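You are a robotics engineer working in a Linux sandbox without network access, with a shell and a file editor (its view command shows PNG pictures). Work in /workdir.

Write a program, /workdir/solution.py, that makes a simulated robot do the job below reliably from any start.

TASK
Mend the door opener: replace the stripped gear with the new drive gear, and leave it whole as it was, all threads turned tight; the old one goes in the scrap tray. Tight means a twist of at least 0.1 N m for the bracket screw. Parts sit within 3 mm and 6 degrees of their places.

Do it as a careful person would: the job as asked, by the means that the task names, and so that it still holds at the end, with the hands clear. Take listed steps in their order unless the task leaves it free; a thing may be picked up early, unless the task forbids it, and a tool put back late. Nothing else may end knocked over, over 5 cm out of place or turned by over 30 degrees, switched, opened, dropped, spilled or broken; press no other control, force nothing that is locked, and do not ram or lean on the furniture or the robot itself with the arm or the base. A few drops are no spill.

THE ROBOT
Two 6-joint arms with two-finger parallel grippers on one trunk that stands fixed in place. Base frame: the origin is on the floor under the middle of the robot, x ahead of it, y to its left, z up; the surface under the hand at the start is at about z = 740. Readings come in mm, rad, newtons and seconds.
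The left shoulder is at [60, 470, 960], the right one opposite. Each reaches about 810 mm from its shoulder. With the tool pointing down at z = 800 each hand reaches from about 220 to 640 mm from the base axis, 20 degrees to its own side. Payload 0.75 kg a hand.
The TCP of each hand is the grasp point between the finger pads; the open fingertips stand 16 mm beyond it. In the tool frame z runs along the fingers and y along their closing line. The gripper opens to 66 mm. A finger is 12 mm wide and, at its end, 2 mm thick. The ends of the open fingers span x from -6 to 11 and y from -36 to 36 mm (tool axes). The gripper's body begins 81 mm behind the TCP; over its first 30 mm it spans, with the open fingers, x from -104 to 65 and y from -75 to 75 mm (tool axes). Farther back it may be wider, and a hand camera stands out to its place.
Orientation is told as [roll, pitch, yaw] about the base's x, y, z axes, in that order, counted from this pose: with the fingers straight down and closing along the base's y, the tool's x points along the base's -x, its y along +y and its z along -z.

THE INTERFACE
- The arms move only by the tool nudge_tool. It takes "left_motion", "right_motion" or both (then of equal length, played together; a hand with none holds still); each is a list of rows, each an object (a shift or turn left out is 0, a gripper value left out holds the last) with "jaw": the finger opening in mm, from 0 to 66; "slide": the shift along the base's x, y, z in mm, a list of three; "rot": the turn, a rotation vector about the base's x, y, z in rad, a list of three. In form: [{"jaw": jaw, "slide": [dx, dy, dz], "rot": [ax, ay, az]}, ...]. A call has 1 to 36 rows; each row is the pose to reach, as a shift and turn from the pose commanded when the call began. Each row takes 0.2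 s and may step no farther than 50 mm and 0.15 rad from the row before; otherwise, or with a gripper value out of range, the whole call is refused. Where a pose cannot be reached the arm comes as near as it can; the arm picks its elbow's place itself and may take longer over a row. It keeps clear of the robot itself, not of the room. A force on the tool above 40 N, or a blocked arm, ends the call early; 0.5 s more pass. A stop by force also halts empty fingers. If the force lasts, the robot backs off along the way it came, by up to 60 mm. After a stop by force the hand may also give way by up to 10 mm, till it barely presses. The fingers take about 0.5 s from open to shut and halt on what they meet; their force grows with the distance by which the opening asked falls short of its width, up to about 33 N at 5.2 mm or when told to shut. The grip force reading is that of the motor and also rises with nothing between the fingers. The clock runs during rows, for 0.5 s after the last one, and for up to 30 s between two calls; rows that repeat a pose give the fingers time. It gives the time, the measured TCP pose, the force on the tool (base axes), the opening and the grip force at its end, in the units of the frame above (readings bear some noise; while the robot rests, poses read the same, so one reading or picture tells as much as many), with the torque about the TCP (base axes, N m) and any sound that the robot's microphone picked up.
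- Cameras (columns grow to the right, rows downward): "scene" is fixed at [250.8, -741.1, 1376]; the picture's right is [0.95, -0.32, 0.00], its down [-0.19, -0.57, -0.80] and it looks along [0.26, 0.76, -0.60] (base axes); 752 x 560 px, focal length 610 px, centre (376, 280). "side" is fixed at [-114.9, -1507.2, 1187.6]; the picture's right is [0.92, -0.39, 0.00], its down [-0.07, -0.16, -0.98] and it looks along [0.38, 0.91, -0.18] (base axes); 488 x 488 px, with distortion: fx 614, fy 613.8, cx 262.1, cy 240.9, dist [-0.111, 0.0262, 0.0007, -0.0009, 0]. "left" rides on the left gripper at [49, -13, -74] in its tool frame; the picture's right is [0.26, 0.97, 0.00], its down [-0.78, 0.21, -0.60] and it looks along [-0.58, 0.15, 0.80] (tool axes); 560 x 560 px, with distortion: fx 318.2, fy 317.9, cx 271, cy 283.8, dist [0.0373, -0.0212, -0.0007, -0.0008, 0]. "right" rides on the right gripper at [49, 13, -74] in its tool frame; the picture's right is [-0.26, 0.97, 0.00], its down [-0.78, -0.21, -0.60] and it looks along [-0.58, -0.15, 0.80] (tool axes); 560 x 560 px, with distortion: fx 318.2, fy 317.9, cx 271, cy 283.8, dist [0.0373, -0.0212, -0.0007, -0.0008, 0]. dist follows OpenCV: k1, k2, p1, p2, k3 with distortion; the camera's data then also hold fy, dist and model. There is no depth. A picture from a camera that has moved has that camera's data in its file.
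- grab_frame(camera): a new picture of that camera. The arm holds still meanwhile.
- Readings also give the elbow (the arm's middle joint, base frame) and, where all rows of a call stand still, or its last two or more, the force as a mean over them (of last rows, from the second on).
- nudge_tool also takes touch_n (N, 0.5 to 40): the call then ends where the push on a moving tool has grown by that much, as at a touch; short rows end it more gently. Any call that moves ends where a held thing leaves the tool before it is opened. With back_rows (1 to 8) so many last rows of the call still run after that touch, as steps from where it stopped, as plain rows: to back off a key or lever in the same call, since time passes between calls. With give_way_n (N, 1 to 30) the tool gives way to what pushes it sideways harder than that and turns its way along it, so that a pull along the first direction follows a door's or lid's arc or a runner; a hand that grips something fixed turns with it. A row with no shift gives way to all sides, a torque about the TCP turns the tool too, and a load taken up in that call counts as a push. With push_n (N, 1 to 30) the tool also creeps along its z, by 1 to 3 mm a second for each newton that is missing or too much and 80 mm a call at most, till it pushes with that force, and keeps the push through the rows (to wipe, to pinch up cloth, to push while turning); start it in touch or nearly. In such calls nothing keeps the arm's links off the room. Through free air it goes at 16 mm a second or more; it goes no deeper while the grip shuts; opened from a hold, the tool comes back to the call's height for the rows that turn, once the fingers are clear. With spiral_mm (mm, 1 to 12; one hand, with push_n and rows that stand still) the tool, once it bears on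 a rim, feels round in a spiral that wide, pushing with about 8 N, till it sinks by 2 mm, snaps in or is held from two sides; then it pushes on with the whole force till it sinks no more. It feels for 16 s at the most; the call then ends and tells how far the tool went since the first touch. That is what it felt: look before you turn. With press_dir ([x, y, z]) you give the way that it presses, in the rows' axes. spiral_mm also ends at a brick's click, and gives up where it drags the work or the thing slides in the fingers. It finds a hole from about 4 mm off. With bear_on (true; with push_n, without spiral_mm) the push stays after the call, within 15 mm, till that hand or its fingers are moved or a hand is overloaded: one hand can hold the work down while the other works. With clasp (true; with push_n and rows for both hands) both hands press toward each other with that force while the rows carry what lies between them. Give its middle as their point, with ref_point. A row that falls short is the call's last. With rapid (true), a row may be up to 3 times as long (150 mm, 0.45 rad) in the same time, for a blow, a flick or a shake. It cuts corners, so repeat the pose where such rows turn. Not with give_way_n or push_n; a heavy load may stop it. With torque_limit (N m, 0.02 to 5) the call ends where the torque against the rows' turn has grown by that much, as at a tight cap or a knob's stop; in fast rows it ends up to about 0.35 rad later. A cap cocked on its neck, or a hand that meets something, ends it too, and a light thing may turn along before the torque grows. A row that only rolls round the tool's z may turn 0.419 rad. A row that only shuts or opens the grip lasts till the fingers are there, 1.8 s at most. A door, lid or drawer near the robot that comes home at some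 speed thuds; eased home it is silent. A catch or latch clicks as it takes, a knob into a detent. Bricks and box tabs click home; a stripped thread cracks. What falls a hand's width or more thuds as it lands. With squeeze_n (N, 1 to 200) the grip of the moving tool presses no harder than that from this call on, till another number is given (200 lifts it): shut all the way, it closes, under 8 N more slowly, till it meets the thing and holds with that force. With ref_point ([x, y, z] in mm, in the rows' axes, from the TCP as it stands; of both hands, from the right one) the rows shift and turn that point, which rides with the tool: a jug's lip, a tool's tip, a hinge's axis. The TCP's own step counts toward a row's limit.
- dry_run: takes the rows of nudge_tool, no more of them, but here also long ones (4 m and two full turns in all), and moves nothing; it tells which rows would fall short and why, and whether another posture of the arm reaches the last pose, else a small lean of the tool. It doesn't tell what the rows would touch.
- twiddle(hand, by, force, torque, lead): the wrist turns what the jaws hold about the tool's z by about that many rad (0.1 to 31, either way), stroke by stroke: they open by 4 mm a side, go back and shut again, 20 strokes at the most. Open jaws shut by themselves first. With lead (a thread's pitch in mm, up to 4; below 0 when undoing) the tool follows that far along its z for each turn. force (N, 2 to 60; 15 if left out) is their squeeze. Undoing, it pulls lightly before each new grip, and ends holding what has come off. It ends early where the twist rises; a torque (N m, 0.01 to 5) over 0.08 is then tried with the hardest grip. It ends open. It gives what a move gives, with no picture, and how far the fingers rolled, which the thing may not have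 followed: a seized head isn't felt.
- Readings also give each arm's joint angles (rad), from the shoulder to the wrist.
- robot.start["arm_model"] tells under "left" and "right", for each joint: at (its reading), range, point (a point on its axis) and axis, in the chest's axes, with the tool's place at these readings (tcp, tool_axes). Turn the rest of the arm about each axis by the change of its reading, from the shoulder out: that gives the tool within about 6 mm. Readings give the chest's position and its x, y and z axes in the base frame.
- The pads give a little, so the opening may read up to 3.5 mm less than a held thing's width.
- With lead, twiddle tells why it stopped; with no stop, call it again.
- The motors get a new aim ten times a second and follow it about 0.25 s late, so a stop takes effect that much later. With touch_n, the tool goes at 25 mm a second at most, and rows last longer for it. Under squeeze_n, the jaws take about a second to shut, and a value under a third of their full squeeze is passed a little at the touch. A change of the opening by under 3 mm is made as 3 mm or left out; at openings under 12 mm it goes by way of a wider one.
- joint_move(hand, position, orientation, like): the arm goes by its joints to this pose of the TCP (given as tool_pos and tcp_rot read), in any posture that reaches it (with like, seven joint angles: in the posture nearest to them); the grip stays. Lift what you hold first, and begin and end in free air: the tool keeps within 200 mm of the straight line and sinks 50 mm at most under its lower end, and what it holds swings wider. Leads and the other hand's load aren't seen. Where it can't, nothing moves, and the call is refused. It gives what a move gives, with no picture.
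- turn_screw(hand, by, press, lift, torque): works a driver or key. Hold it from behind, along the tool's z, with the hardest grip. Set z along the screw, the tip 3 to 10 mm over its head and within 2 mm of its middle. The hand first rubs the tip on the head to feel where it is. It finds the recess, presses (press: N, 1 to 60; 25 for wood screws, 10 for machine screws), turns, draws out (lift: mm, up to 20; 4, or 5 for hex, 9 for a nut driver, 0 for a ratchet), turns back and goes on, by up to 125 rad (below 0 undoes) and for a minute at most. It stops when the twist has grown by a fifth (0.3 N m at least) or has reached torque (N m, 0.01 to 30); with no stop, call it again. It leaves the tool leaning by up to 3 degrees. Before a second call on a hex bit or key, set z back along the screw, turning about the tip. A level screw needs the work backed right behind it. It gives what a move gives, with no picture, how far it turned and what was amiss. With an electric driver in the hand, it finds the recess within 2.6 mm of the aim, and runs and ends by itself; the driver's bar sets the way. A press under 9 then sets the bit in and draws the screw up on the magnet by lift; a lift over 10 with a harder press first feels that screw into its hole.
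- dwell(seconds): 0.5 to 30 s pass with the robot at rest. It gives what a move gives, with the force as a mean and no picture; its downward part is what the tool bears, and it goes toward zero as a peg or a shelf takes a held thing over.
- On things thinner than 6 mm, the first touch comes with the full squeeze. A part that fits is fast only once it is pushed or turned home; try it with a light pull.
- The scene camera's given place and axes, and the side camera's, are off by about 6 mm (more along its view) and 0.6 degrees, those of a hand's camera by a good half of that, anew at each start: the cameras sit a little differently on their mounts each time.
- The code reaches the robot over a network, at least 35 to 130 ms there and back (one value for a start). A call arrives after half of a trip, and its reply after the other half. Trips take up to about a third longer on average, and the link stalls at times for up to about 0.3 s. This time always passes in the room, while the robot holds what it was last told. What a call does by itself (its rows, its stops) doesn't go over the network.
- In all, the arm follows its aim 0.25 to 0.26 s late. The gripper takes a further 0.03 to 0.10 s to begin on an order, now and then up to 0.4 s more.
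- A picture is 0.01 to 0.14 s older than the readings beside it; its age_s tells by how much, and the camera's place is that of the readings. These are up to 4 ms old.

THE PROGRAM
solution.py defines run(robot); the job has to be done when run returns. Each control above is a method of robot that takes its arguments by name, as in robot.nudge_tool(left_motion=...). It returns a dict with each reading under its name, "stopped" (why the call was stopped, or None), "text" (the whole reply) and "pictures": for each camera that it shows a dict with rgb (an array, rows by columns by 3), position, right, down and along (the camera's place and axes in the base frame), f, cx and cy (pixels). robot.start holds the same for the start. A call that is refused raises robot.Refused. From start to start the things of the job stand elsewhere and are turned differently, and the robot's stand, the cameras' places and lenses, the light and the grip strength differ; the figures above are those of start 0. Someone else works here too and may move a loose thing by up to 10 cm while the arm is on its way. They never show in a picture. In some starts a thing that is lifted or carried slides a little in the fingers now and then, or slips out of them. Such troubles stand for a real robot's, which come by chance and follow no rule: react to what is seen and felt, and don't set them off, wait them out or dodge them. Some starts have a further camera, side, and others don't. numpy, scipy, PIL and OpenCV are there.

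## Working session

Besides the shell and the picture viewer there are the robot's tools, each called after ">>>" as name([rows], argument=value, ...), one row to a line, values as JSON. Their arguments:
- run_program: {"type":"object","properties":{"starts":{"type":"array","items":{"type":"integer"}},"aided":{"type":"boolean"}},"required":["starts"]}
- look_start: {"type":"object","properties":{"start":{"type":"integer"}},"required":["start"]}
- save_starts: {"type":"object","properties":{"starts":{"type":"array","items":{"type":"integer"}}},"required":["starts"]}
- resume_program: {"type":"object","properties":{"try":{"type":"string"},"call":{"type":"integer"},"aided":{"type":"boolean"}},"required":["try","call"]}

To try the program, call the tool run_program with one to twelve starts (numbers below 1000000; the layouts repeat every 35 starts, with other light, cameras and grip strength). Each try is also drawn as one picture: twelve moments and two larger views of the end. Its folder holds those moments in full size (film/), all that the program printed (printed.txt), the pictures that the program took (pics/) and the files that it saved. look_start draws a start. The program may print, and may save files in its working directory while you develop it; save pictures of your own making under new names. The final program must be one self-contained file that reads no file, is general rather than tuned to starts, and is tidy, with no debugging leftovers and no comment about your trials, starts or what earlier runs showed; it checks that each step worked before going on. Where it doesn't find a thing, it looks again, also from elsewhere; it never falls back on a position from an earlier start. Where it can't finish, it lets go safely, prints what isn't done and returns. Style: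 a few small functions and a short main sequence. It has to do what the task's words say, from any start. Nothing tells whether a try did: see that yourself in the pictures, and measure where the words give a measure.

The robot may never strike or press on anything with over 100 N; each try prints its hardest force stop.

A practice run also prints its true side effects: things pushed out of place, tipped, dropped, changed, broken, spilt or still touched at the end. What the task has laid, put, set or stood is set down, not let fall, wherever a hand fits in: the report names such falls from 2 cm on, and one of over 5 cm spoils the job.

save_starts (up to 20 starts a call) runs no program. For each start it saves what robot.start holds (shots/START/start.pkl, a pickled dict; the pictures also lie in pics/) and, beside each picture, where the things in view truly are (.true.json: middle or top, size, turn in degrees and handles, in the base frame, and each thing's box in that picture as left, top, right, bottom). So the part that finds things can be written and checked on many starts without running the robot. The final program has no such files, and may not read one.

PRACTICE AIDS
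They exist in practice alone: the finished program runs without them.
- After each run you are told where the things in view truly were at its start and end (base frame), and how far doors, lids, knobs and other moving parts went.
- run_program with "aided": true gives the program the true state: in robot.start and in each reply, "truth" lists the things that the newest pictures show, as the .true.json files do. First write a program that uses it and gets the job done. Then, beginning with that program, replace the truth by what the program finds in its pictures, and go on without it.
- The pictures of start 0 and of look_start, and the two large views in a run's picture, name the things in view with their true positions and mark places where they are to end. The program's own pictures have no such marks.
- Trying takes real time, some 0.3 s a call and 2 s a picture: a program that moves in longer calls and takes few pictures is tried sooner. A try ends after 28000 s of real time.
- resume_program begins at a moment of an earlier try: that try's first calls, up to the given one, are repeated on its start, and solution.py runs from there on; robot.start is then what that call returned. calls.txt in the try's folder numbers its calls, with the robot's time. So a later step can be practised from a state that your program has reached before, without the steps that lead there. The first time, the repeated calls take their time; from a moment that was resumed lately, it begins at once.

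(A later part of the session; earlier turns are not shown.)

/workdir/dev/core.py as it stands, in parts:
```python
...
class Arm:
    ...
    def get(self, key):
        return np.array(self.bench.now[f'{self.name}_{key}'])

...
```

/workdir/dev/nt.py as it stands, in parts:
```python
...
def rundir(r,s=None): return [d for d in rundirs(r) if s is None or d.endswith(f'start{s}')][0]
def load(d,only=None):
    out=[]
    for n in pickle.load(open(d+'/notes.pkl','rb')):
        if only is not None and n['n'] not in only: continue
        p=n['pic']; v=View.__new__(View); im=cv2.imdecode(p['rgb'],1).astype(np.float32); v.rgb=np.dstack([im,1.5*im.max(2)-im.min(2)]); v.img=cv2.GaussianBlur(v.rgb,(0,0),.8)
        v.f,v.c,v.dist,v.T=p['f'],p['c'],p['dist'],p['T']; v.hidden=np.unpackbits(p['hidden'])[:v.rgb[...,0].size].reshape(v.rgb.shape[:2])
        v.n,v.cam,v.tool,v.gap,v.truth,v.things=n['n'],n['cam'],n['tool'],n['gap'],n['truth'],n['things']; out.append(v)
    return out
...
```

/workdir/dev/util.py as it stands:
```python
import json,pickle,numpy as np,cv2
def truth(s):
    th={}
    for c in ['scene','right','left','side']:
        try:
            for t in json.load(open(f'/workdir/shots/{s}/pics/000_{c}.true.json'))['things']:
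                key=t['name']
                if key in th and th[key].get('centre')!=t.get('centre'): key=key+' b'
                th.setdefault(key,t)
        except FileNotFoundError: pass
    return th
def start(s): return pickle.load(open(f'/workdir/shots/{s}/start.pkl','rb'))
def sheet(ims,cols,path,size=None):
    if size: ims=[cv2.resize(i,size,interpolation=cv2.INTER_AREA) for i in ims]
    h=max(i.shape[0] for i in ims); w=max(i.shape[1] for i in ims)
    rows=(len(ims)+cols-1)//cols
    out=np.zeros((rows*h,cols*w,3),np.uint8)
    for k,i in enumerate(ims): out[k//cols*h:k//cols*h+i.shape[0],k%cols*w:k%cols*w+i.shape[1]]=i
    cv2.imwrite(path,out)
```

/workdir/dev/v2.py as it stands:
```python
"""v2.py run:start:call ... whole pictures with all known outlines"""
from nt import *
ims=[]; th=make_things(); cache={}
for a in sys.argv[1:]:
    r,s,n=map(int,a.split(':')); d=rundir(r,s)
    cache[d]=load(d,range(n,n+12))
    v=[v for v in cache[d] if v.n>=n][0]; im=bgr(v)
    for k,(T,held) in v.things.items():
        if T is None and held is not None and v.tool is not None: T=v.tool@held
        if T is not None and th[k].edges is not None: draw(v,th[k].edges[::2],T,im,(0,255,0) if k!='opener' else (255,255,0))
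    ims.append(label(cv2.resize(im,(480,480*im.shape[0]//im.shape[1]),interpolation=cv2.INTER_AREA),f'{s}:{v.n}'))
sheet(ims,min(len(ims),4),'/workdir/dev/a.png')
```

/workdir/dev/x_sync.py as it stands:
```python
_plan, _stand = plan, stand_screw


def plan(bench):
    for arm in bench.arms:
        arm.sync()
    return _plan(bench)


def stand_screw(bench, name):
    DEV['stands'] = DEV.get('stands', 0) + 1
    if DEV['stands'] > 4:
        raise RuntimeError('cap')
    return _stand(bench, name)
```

```bash
cd /workdir/dev; grep -v " land \|locate\|route\|stroke\|  head\|450.0, 118" ../runs/126_*/say.txt | cut -c1-160 | uniq -f2 | head -60
```

```text
 527   953 ## 9 run in the right screw
 538   969    * bracket screw [441.0, -5.0, 820.0] -51.00 78
 568  1012 at hole [-13.97 -10.82   5.53] [-130.95   80.56] 0.63
 568  1012    * bracket screw [441.0, -5.0, 820.0] -51.00 78
 568  1012 screw trip 109.86 right angle 46.18 tilts [34.38 40.11] twists -0.06 -1.88
 579  1039 screw [425.5   -3.5  821.03] [-130.95   80.56]
 579  1039    * bracket screw [441.0, -5.0, 820.0] -51.00 78
 584  1046     landed [0.32 0.15 1.11] [-1.6 -1.4  3.3] 3
 585  1048 pinched [ 1.45 -0.17  0.7 ] [-0.01  0.72 -0.63] 9.6 [-1.1 -1.2  2.9]
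 592  1060    * bracket screw [450.0, 3.0, 840.0] 152.00 3
 599  1070     landed [ 1.79 -0.01 -3.55] [-2.5 -1.7  2.3] 6
 601  1071    * bracket screw [452.0, 4.0, 821.0] 151.00 3
 602  1078    seek [-0.19  0.51 -0.42] [3.6 1.  1.9] : it sank and bears again, or is held from two sides; the com None
 607  1082    * bracket screw [450.0, 2.0, 817.0] 71.00 0
 607  1082 MISSED the right screw was not upright in its hole
 622  1111    * bracket screw [450.0, 2.0, 817.0] 71.00 0
 632  1126     landed [ 0.68 -0.5   5.05] [-3.   3.8 -1.1] 2
 634  1130     landed [ 1.02 -0.71  4.76] [-4.3  5.5  1.3] 1
 636  1133     landed [ 0.99 -0.54  1.03] [ 2.2 -2.3  5.9] 1
 646  1151     landed [ 0.63 -0.81  1.01] [-5.   6.3  4.2] 3
 655  1167     landed [ 0.92 -0.55  0.97] [ 3.3 -4.3  6.9] 2
 665  1186     landed [ 0.46 -0.23  0.86] [ 0.4 -1.   6.3] 3
 672  1199    * bracket screw [450.0, 2.0, 814.0] 43.00 0
 680  1212     landed [ 0.5  -0.05  0.27] [ 10.9 -13.5  -0.9] 0
 691  1231     landed [ 1.18 -1.56  0.12] [-9.3 12.4  1. ] 4
 700  1248     landed [ 0.83 -0.36  0.14] [-1.7  2.4  3.5] 2
 709  1265     landed [ 0.85 -0.89 -0.25] [ 7.1 -8.2  8.4] 2
 720  1280    * bracket screw [450.0, 2.0, 811.0] 64.00 0
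 723  1284 ## 10 run in the left screw
 738  1303    * bracket screw [450.0, 2.0, 811.0] 64.00 0
 753  1323     landed [-0.88 -0.02  0.28] [-7.6  6.5  3.1] 7
 764  1343     landed [-0.03 -0.4  -0.1 ] [-3.9  2.9  5. ] 4
 775  1362     landed [-0.17  0.93  0.09] [-7.2  6.9  3.4] 4
 784  1379     landed [0.75 0.34 0.09] [-1.   0.3  6. ] 2
 791  1392    * bracket screw [450.0, 2.0, 811.0] 64.00 0
 807  1414     landed [ 1.74 -0.36  1.56] [ 0.2 -1.   2.9] 8
 817  1432     landed [0.6  0.26 0.24] [-6.4  5.8  4.1] 3
 827  1450     landed [ 0.18  1.2  -0.03] [-4.3  4.6  5.6] 3
 840  1471     landed [ 0.29 -0.88  0.19] [-6.1  4.7  4.1] 3
 846  1480 STOPPED stopped in row 1 (left hand): the force on the tool passed its limit at 40 N (the readings are from after the stop); the commanded pose is no
 853  1488    * bracket screw [450.0, 2.0, 811.0] 64.00 0
 856  1492 ## end 11 cpu 11.01
```

```bash
cd /workdir/dev; awk '$1>=826 && $1<=856' ../runs/126_*/say.txt | grep -v "route\|\*" | cut -c1-170; cat sm.py; ls -d ../runs/*/say.txt | sed 's/.*runs.//;s/_.*//' | uniq -c | tail -22 | tr '\n' ' '
```

```text
 826  1448     land [-0.1   0.39  2.3 ]
 827  1450     landed [ 0.18  1.2  -0.03] [-4.3  4.6  5.6] 3
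 829  1454   stroke [-0.17 -0.06 -0.06] [-1.4  -0.87  0.13] [-5.7  4.1  9.5] 9.9
 830  1455   stroke [-0.17 -0.06 -0.06] [-1.3   1.4   0.17] [-4.3  3.5 11.6] 9.9
 831  1457   stroke [-0.17 -0.06 -0.06] [0.32 0.49 0.14] [-4.8  3.8 10.7] 9.9
 832  1458   stroke [-0.17 -0.06 -0.06] [ 0.62 -0.08  0.19] [-3.7  3.  11.2] 9.9
 836  1465     land [-0.25 -1.13  9.27]
 837  1466     land [-1.44  1.95  3.03]
 838  1468     land [-0.56  0.92  2.53]
 839  1469     land [ 0.22 -0.09  2.39]
 840  1471     landed [ 0.29 -0.88  0.19] [-6.1  4.7  4.1] 3
 842  1474   stroke [ 0.21 -0.72  0.16] [-2.45 -1.89  0.37] [-5.8  3.8 11.1] 9.9
 843  1476   stroke [ 0.21 -0.72  0.16] [-1.02  0.73  0.06] [-4.7  3.8 11.4] 9.9
 844  1478   stroke [ 0.21 -0.72  0.16] [-2.77 -4.35  0.17] [-7.8  5.5  9. ] 9.9
 845  1480   stroke [ 0.21 -0.72  0.16] [-6.7   2.82  0.16] [-11.2   8.6  19.2] 9.6
 846  1480 STOPPED stopped in row 1 (left hand): the force on the tool passed its limit at 40 N (the readings are from after the stop); the commanded pose is now the meas
 853  1488   locate left [ 0.66 -0.22  0.11] [-0.09 -0.13 -0.13] 0.76 [0.17 0.19 0.28]
 853  1488   head [-0.28 -0.4   1.54] 1.00 True
 856  1492   locate left [-0.79  0.33 -0.66] [0.04 0.26 0.22] 0.81 [0.16 0.19 0.17]
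 856  1492   head [-0.11  0.21  0.25] 1.00 True
 856  1492 ## end 11 cpu 11.01
"""sm.py run : summary of troubles"""
import sys,glob,re,itertools
for r in sys.argv[1:]:
  r,*only=r.split(':')
  for d in sorted(glob.glob(f'/workdir/runs/{int(r):03d}_*')):
    if only and d.split('start')[-1] not in only: continue
    L=open(d+'/say.txt').read().splitlines(); step=''; out=[]; rocks={}; sweeps=0; lost=0
    for l in L:
        w=l.split()
        if len(w)<3: continue
        if w[2]=='##': step=w[3]
        if w[2]=='rock': rocks[step]=rocks.get(step,0)+1
        if w[2]=='lean': sweeps+=1
        if w[2]=='STOPPED' and 'left the tool' in l and step in ('9','10'): continue
        if w[2]=='MISSED': out.append((step,w[0],' '.join(w[3:])[:60]))
        if w[2]=='STOPPED': out.append((step,w[0],'SLIP' if 'left the tool' in l else 'FORCE' if 'force on' in l else 'STOP '+' '.join(w[3:])[:60]))
        if 'Failed' in w[0] or 'Error' in w[0]: out.append((step,'',l[:120].replace('<run_path>.','')))
    print(d.split('/')[-1],' '.join(L[-1].split()[2:5]),'rocks',' '.join(f'{k}:{v}' for k,v in rocks.items()),'sweeps',sweeps)
    t=[f'[{k[0]}] {g[0][1]} {k[1]}'+(f' x{len(g)}' if len(g)>1 else '') for k,g in ((k,list(g)) for k,g in itertools.groupby(out,lambda o:(o[0],o[2])))]
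    t and print('    '+'; '.join(t))
     12 098      12 102      12 103       1 105       2 106       1 108       1 110       1 111       1 112       1 113      12 114       1 115       1 116       1 117       1 118       1 119       1 120       1 121       1 123       1 124       1 125       1 126 
```

```bash
cd /workdir/dev; sed -i "s/> 4:/> 6:/" x_sync.py; python3 sm.py 114 | cut -c1-260; python3 mp.py from=111:1072:9 last=11 x=x_sync
```

```text
114_start200 SEEN {('bracket', 347.0, rocks  sweeps 0
    [8] 449 the right arm was stopped on its way; [8] 473 FORCE; [8] 474 the right arm was stopped on its way; [8] 484 FORCE; [8] 485 the right arm was stopped on its way; [8] 496 FORCE; [8] 497 the right arm was stopped on its way; [8] 508 FORCE; [8] 509 the 
114_start201 SEEN {('bracket', 385.0, rocks 5:4 8:48 sweeps 0
    [5] 330 STOP True [454.4 26.93 890.32] 37.7; [8] 458 the left arm was stopped on its way; [8] 509 FORCE; [8] 511 the bracket does not come up; [8] 523 FORCE x2; [8] 555 the bracket does not come up; [8] 566 FORCE x3; [8] 599 the bracket does not come up; [
114_start202 SEEN {('bracket', 299.0, rocks  sweeps 0
    [8] 502 the right arm was stopped on its way; [8] 526 FORCE x4; [8] 536 the bracket was not gripped well; [8] 553 the bracket has moved; [8] 569 FORCE x4; [8] 579 the bracket was not gripped well; [8] 597 FORCE x4; [8] 607 the bracket was not gripped well;
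114_start203 SEEN {('bracket', 450.0, rocks 8:1 sweeps 0
    [3] 109 SLIP; [8] 502 the right arm was stopped on its way
114_start204 SEEN {('bracket', 426.0, rocks 5:2 7:1 sweeps 0
    [8] 469 the left arm was stopped on its way; [8] 519 the bracket was not gripped well x2; [8] 545 SLIP; [8] 548 the bracket was not gripped well x2; [8] 573 the bracket is not where it was
114_start205 SEEN {('bracket', 400.0, rocks  sweeps 0
    [6] 359 the scrap tray has moved; [8] 442 the right arm was stopped on its way
114_start206 SEEN {('bracket', 400.0, rocks  sweeps 0
    [8] 446 the left arm was stopped on its way
114_start207 SEEN {('bracket', 450.0, rocks 6:3 sweeps 0
    [4] 235 SLIP; [8] 496 the bracket is not in the hand
114_start208 SEEN {('bracket', 450.0, rocks 5:1 sweeps 0
    [8] 468 the left arm was stopped on its way
114_start209 SEEN {('bracket', 451.0, rocks  sweeps 0
    [8] 475 the bracket is not in the hand
114_start210 SEEN {('bracket', 450.0, rocks 8:1 sweeps 0
    [8] 440 the bracket is not in the hand
114_start211 SEEN {('bracket', 450.0, rocks  sweeps 0
    [8] 457 the bracket is not in the hand
resume 111_start1072 call 529
```

>>> resume_program(try="107_start1072", call=539, aided=true)

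```text
start 1072: the program ran to its end; ended at 1538 s after 397 calls; force stops 0; side effects: none; picture: runs/127_start1072/film.png
truly, at the start (base frame, mm): new drive gear middle [487.0, 181.0, 755.0], turned -106.0 degrees; bearing bracket middle [450.0, -140.0, 818.0], turned -90.0 degrees; chain sprocket middle [450.0, -140.0, 833.0], turned -90.0 degrees; bracket screw middle [450.0, -82.0, 811.0], turned -90.0 degrees; bracket screw middle [450.0, -198.0, 811.0], turned -90.0 degrees; shaft cap middle [450.0, -140.0, 851.0], turned -90.0 degrees; stripped gear middle [450.0, -140.0, 789.0], turned -90.0 degrees; scrap tray inside top [562.0, -351.0, 744.0], turned -17.0 degrees; cross screwdriver middle [384.0, -501.0, 848.0], turned -78.0 degrees; screw block middle [349.0, -447.0, 775.0], turned -60.0 degrees; scrap tray middle [562.0, -351.0, 754.0], turned -107.0 degrees
truly, at the end (base frame, mm): new drive gear middle [450.0, -140.0, 789.0], turned 164.0 degrees; bearing bracket middle [450.0, -140.0, 818.0], turned -91.0 degrees; chain sprocket middle [294.0, -77.0, 748.0], turned -80.0 degrees; bracket screw middle [450.0, -82.0, 811.0], turned -17.0 degrees; bracket screw middle [450.0, -198.0, 811.0], turned -87.0 degrees; shaft cap middle [330.0, -138.0, 748.0], turned -79.0 degrees; stripped gear middle [567.0, -348.0, 759.0], turned -75.0 degrees; scrap tray inside top [562.0, -351.0, 744.0], turned -17.0 degrees; scrap tray middle [562.0, -351.0, 754.0], turned -107.0 degrees; leaflet middle [798.0, -128.0, 873.0], turned -102.0 degrees; screw block middle [349.0, -447.0, 775.0], turned -60.0 degrees; cross screwdriver middle [384.0, -501.0, 848.0], turned -78.0 degrees
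Trying again: the right screw was not upright in its hole.
Trying again: the left screw was not upright in its hole.
 926  1538 ## end 11 cpu 19.90
```

```bash
cd /workdir/dev; grep -v " land \|landed\|locate\|route\|stroke\|  head\|  \* " ../runs/127_*/say.txt | cut -c1-160 | uniq -f2 | head -60
```

```text
 531   890 ## 9 run in the right screw
 569   939 at hole [11.09 -1.52  5.92] [-7.59 67.08] 0.91
 569   939 screw trip 70.41 right angle 32.70 tilts [34.38 32.7 ] twists -0.62 -0.45
 575   954 screw [ 449.43 -183.82  821.42] [-7.59 67.08]
 581   962 pinched [ 0.36 -0.51  0.27] [-0.05  0.43 -0.14] 9.6 [-6.7 -2.9  4.9]
 600  1007    seek [-0.32  0.49 -1.56] [7.9 1.2 1.4]  None
 605  1012 MISSED the right screw was not upright in its hole
 724  1207 ## 10 run in the left screw
 762  1256 at hole [-6.72 -5.19  5.98] [-150.77   69.06] 0.78
 762  1256 screw trip 78.71 right angle 34.69 tilts [34.38 34.69] twists -0.39 1.52
 768  1271 screw [431.64 -71.49 821.48] [-150.77   69.06]
 774  1280 pinched [-0.2  -0.18 -0.03] [-1.19 -0.27  1.19] 9.6 [-4.2 -4.   3.6]
 793  1324    seek [-2.01  0.29 -3.9 ] [ 3.7 -0.2  5.5]  None
 798  1329 MISSED the left screw was not upright in its hole
 926  1538 ## end 11 cpu 19.90
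```

```bash
cd /workdir/dev; head -2 ../runs/120_*/say.txt; python3 mp.py from=114:206:9 last=11 x=x_sync; wc -l ../runs/114_start206/calls.txt; grep "##" ../runs/114_start206/say.txt | tail -3
```

```text
 500   836 ## end 9 cpu 0.39
 503   838   route left [399.   1. 895.] [] [ 300.  400. 1060.]
resume 114_start206 call 500
522 ../runs/114_start206/calls.txt
 383   626 ## 7 fit the new gear
 421   704 ## 8 put the bracket back
 500   836 ## end 9 cpu 28.28
```

>>> resume_program(try="114_start206", call=500, aided=true)

```text
start 206: the program ran to its end; ended at 1647 s after 568 calls; force stops 0; side effects: opn cap on the floor; picture: runs/128_start206/film.png
truly, at the start (base frame, mm): new drive gear middle [530.0, 378.0, 755.0], turned 179.0 degrees; bearing bracket middle [400.0, 10.0, 818.0], turned -90.0 degrees; chain sprocket middle [400.0, 10.0, 833.0], turned -90.0 degrees; bracket screw middle [400.0, 68.0, 811.0], turned -90.0 degrees; bracket screw middle [400.0, -48.0, 811.0], turned -90.0 degrees; shaft cap middle [400.0, 10.0, 851.0], turned -90.0 degrees; stripped gear middle [400.0, 10.0, 789.0], turned -90.0 degrees; scrap tray inside top [429.0, -247.0, 744.0], turned -2.0 degrees; cross screwdriver middle [320.0, -327.0, 848.0], turned -99.0 degrees; screw block middle [307.0, -265.0, 775.0], turned -81.0 degrees; scrap tray middle [429.0, -247.0, 754.0], turned -92.0 degrees
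truly, at the end (base frame, mm): new drive gear middle [400.0, 10.0, 789.0], turned 99.0 degrees; bearing bracket middle [400.0, 11.0, 810.0], turned -104.0 degrees; chain sprocket middle [273.0, 147.0, 748.0], turned -94.0 degrees; bracket screw middle [455.0, -92.0, 764.0], turned 76.0 degrees; bracket screw middle [451.0, -69.0, 763.0], turned 90.0 degrees; stripped gear middle [430.0, -238.0, 759.0], turned -135.0 degrees; scrap tray inside top [429.0, -247.0, 744.0], turned -2.0 degrees; scrap tray middle [429.0, -247.0, 754.0], turned -92.0 degrees; screw block middle [307.0, -265.0, 775.0], turned -81.0 degrees; cross screwdriver middle [320.0, -327.0, 848.0], turned -99.0 degrees; leaflet middle [784.0, 52.0, 873.0], turned -94.0 degrees
Trying again: the screw is not in the hand.
Trying again: the right screw was not upright in its hole.
Trying again: the right screw was not upright in its hole.
Trying again: the right screw was not upright in its hole.
Trying again: the right screw was not upright in its hole.
Trying again: the right screw was not upright in its hole.
RuntimeError: cap
1068  1647 ## FAILED in 9
```

```bash
cd /workdir/dev; grep -v " land \|landed\|locate\|route\|stroke\|  head\|  \* " ../runs/128_*/say.txt | cut -c1-160 | uniq -f2 | head -60
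```

```text
 502   837 ## 9 run in the right screw
 537   883 at hole [21.06  6.03  5.23] [ 2.02 80.4 ] 0.21
 557   913 closer [236.22 196.22 742.12] 0.8492815 (array([225.37, 185.37, 745.4 ]), np.float64(-135.00000000000006)) 0.8522159
 557   913 screw trip 224.62 left angle 84.89 tilts [17.19 40.11] twists 1.63 -1.88
 561   921 screw [225.37 185.37 745.4 ] [-135.     77.92]
 568   930 pinched [-1.18  0.92  0.69] [0.69 0.16 1.39] 0.0 [-0.8  0.   1.5]
 569   932 MISSED the screw is not in the hand
 588   967 at hole [20.37 13.88  6.12] [ 1.63 80.22] 0.23
 617  1010 closer [261.5  -22.28 742.12] 0.84334606 (array([278.33, -18.3 , 745.4 ]), np.float64(14.999999999999998)) 0.8441226
 617  1010 screw trip 148.59 left angle 72.19 tilts [ 5.73 40.11] twists -1.76 -1.88
 625  1027 screw [278.33 -18.3  745.4 ] [15.   77.92]
 632  1036 pinched [ 0.59 -0.1   0.42] [-0.12  0.25 -0.03] 9.5 [ 1.2 -2.4  2.5]
 647  1071    seek [-7.02 -1.61  1.27] [ 6.9 -9.8  8. ]  None
 652  1076 MISSED the right screw was not upright in its hole
 693  1134 at hole [ 1.18 -1.36  6.3 ] [-2.01 75.88] 0.76
 693  1134 screw trip 117.42 right angle 64.42 tilts [11.46 40.11] twists -0.85 -0.90
 697  1144 screw [399.97 -55.82 821.8 ] [-2.01 75.88]
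 703  1152 pinched [ 0.3  -0.21 -0.38] [-0.24  0.23 -0.07] 9.5 [-2.2 -1.3  2. ]
 719  1181    seek [1.56 1.61 2.42] [-1.3 -2.   0.1] : it sank and bears again, or is held from two sides; the com None
 724  1186 MISSED the right screw was not upright in its hole
 763  1234 at hole [9.8  6.76 6.35] [168.5   83.45] 0.34
 801  1287 closer [217.2  108.   742.12] 0.87068653 (array([232.55, 108.  , 745.4 ]), np.float64(0.0)) 0.84392965
 801  1287 screw trip 121.14 left angle 60.73 tilts [17.19 40.11] twists 0.99 0.44
 807  1296 screw [232.55 110.   745.4 ] [ 0.   77.92]
 813  1304 pinched [-0.12 -0.47 -0.29] [0.46 0.5  0.32] 9.5 [-2.6  2.5  5.7]
 829  1334    seek [ 0.8  -0.74  3.33] [0.2 0.8 1.2]  it sank and bears again, or is held from two sides; the comm None
 834  1338 MISSED the right screw was not upright in its hole
 874  1392 at hole [9.53 6.98 6.54] [167.5  82.1] 0.36
 932  1466 MISSED the right screw was not upright in its hole
 971  1520 at hole [9.49 6.44 5.45] [170.35  82.57] 0.37
1021  1588 closer [ 368.   -251.2   742.12] 0.8277717 None 0.00
1039  1608 MISSED the right screw was not upright in its hole
1068  1647 Traceback (most recent call last):
  File "solution.py", line 1878, in run
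    attempt(bench, action, *args)
    ~~~~~~~^^^^^^^^^^^^^^^^^^^^^^
  File "solution.py", line 1723, in attempt
    return action(bench, *arguments)
  File "solution.py", line 1324, in spin
    attempt(bench, stand_screw, name)
    ~~~~~~~^^^^^^^^^^^^^^^^^^^^^^^^^^
  File "solution.py", line 1723, in attempt
    return action(bench, *arguments)
  File "solution.py", line 1773, in stand_screw
    raise RuntimeError('cap')
1068  1647 ## FAILED in 9
```

```bash
cd /workdir/dev; cat > n8.py <<'EOF'
from nt import *
for r in (120,128):
    L=pickle.load(open(rundir(r)+'/log.pkl','rb')); last={}
    for n,name,kw,rep in L:
        for t in rep.get('truth',[]):
            if t['name'] in('bearing bracket','shaft cap'):
                k=(tuple(t['centre']),t.get('yaw'),t.get('tilt'))
                if last.get(t['name'])!=k: print(r,n,t['name'],k); last[t['name']]=k
EOF
python3 n8.py | head -40; grep -n "cap" ../runs/114_start206/say.txt | tail -4 | cut -c1-200;  awk '$1>=632 && $1<=724' ../runs/128_*/say.txt | grep -v " land \|locate\|route\|  head\|229.0" | uniq -f2 | cut -c1-150; python3 v2.py 128:206:537 128:206:557 128:206:561 128:206:638 128:206:644 128:206:650 128:206:690 128:206:763
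```

```text
120 501 bearing bracket ((400.0, 10.0, 810.0), -89.0, 180)
120 628 shaft cap ((-629.0, -230.0, 11.0), 13.0, 90)
120 640 bearing bracket ((400.0, 9.0, 811.0), -90.0, 179)
120 642 bearing bracket ((400.0, 10.0, 811.0), -89.0, 179)
120 643 bearing bracket ((400.0, 10.0, 810.0), -89.0, 180)
120 688 bearing bracket ((400.0, 10.0, 810.0), -90.0, 180)
120 911 bearing bracket ((400.0, 9.0, 811.0), -90.0, 179)
120 912 bearing bracket ((400.0, 10.0, 811.0), -90.0, 179)
120 913 bearing bracket ((400.0, 10.0, 811.0), -92.0, 179)
120 914 bearing bracket ((400.0, 10.0, 810.0), -91.0, 180)
128 501 bearing bracket ((400.0, 10.0, 810.0), -89.0, 180)
128 644 bearing bracket ((400.0, 10.0, 811.0), -89.0, 179)
128 647 bearing bracket ((400.0, 11.0, 811.0), -100.0, 179)
128 648 bearing bracket ((400.0, 11.0, 811.0), -100.0, 180)
128 649 bearing bracket ((400.0, 11.0, 810.0), -100.0, 180)
128 703 bearing bracket ((400.0, 11.0, 811.0), -100.0, 180)
128 704 bearing bracket ((400.0, 11.0, 810.0), -100.0, 180)
128 716 bearing bracket ((400.0, 11.0, 811.0), -100.0, 179)
128 719 bearing bracket ((400.0, 10.0, 811.0), -103.0, 179)
128 720 bearing bracket ((400.0, 10.0, 811.0), -103.0, 180)
128 721 bearing bracket ((400.0, 10.0, 810.0), -103.0, 180)
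128 826 bearing bracket ((400.0, 10.0, 811.0), -103.0, 179)
128 829 bearing bracket ((400.0, 10.0, 811.0), -104.0, 179)
128 831 bearing bracket ((400.0, 11.0, 810.0), -104.0, 180)
43:  44    84    * shaft cap [284.0, 14.0, 779.0] -100.00 1
47:  48    90    * shaft cap [285.0, 16.0, 749.0] -101.00 1
49:  52    95 spot shaft cap [ 0.14  1.74 -0.5 ] [   0.12   -0.   -115.69] 1.00
50:  52    95    * shaft cap [285.0, 16.0, 748.0] -101.00 0
 632  1036 pinched [ 0.59 -0.1   0.42] [-0.12  0.25 -0.03] 9.5 [ 1.2 -2.4  2.5]
 639  1046    * bracket screw [401.0, -48.0, 838.0] 161.00 38
 644  1052     landed [ 1.39 -0.26  0.92] [ 0.3 -1.6  2.1] 4
 646  1054    * bracket screw [404.0, -49.0, 822.0] 160.00 38
 647  1071    seek [-7.02 -1.61  1.27] [ 6.9 -9.8  8. ]  None
 652  1076    * bracket screw [395.0, -49.0, 821.0] 129.00 76
 652  1076 MISSED the right screw was not upright in its hole
 668  1105    * bracket screw [395.0, -49.0, 821.0] 129.00 76
 693  1134 at hole [ 1.18 -1.36  6.3 ] [-2.01 75.88] 0.76
 693  1134    * bracket screw [395.0, -49.0, 821.0] 129.00 76
 693  1134 screw trip 117.42 right angle 64.42 tilts [11.46 40.11] twists -0.85 -0.90
 697  1144 screw [399.97 -55.82 821.8 ] [-2.01 75.88]
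 697  1144    * bracket screw [395.0, -49.0, 821.0] 129.00 76
 702  1151     landed [ 0.06 -0.45 -0.05] [-4.8 -5.8  2.3] 3
 703  1152 pinched [ 0.3  -0.21 -0.38] [-0.24  0.23 -0.07] 9.5 [-2.2 -1.3  2. ]
 707  1159    * bracket screw [407.0, -44.0, 844.0] 170.00 26
 716  1171     landed [1.65 0.74 1.1 ] [-1.7 -3.5  6.1] 8
 718  1172    * bracket screw [406.0, -45.0, 825.0] 170.00 26
 719  1181    seek [1.56 1.61 2.42] [-1.3 -2.   0.1] : it sank and bears again, or is held from two sides; the com None
 724  1186    * bracket screw [451.0, -69.0, 763.0] 90.00 78
 724  1186 MISSED the right screw was not upright in its hole
```

View /workdir/dev/a.png

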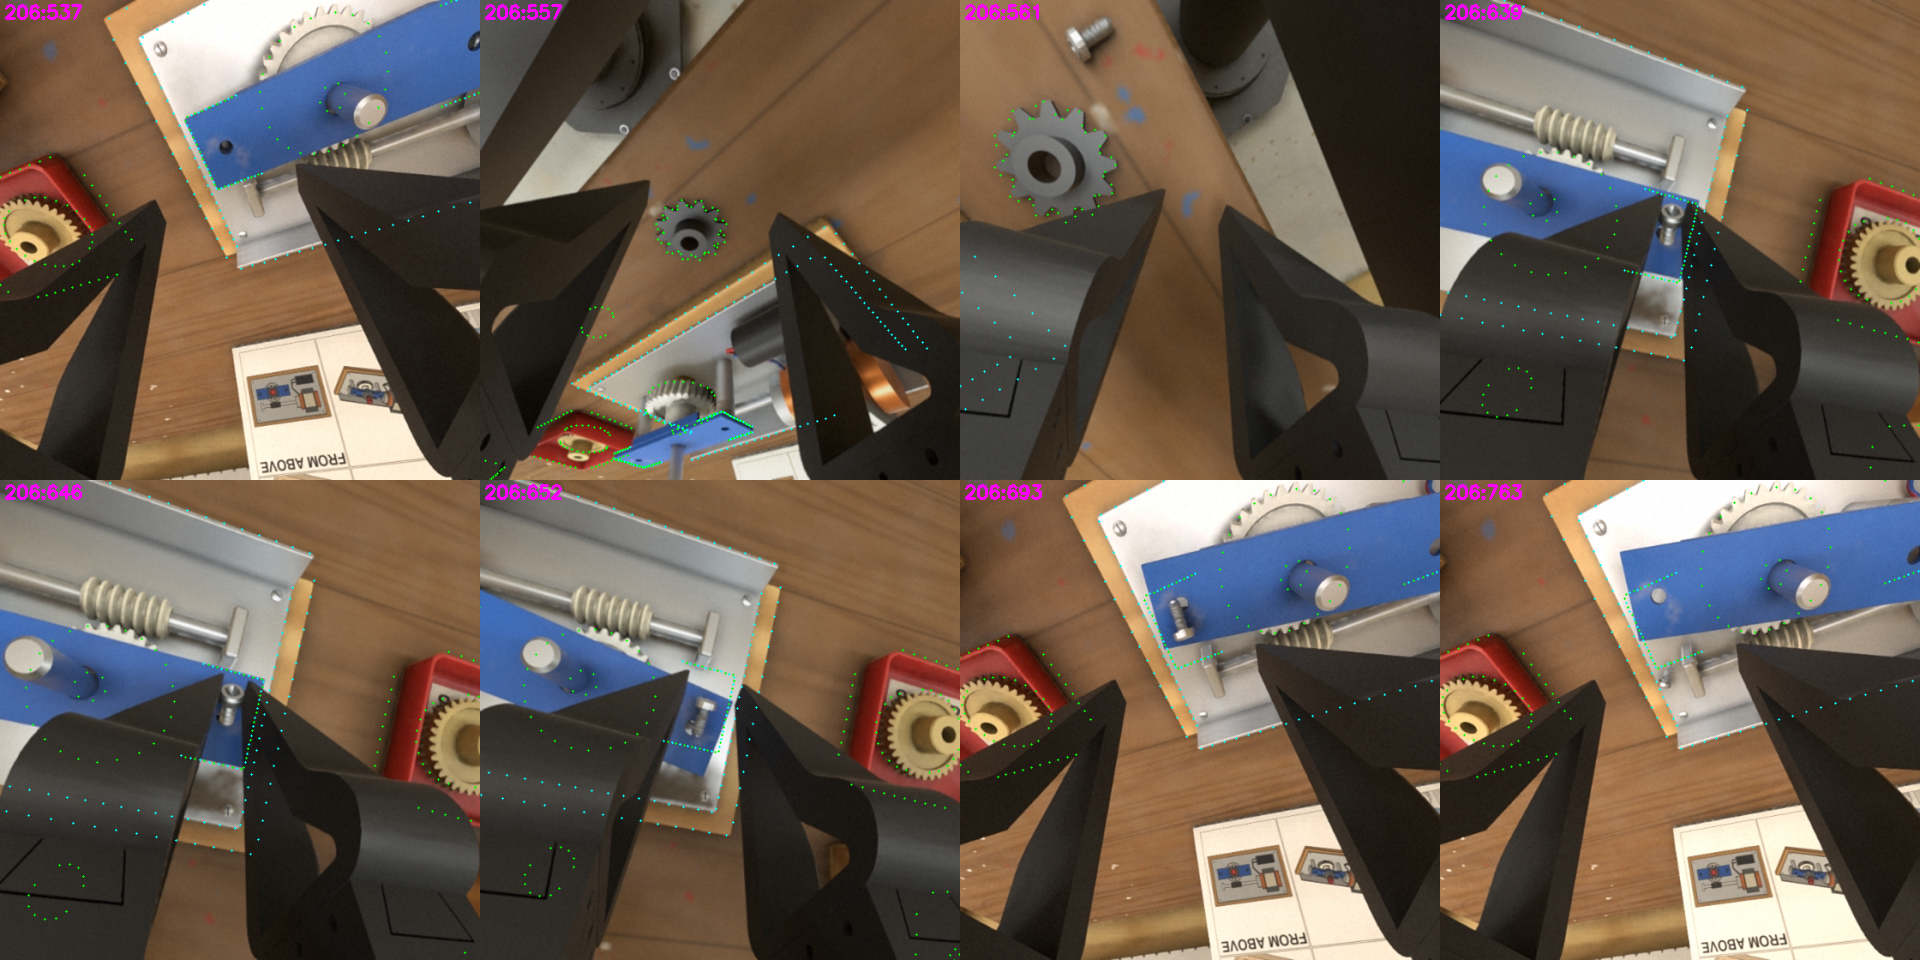

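```bash
cd /workdir/dev; python3 mp.py final; python3 lint.py | grep -v nodoc; awk 'length>120' ../solution.py; cp ../solution.py final_129.py; cp -r p p_129
```

```text
unused def run
red 176 unused ['b']
blue 180 unused ['g']
set_down 1160 unused ['part']
[(27, 'make_things'), (24, 'survey'), (23, 'take_screw'), (23, 'stand_driver'), (22, 'spin'), (22, 'free_spot'), (22, 'fit'), (21, 'go'), (19, 'take'), (19, 'land'), (18, 'tighten'), (18, 'take_driver')] 176
```

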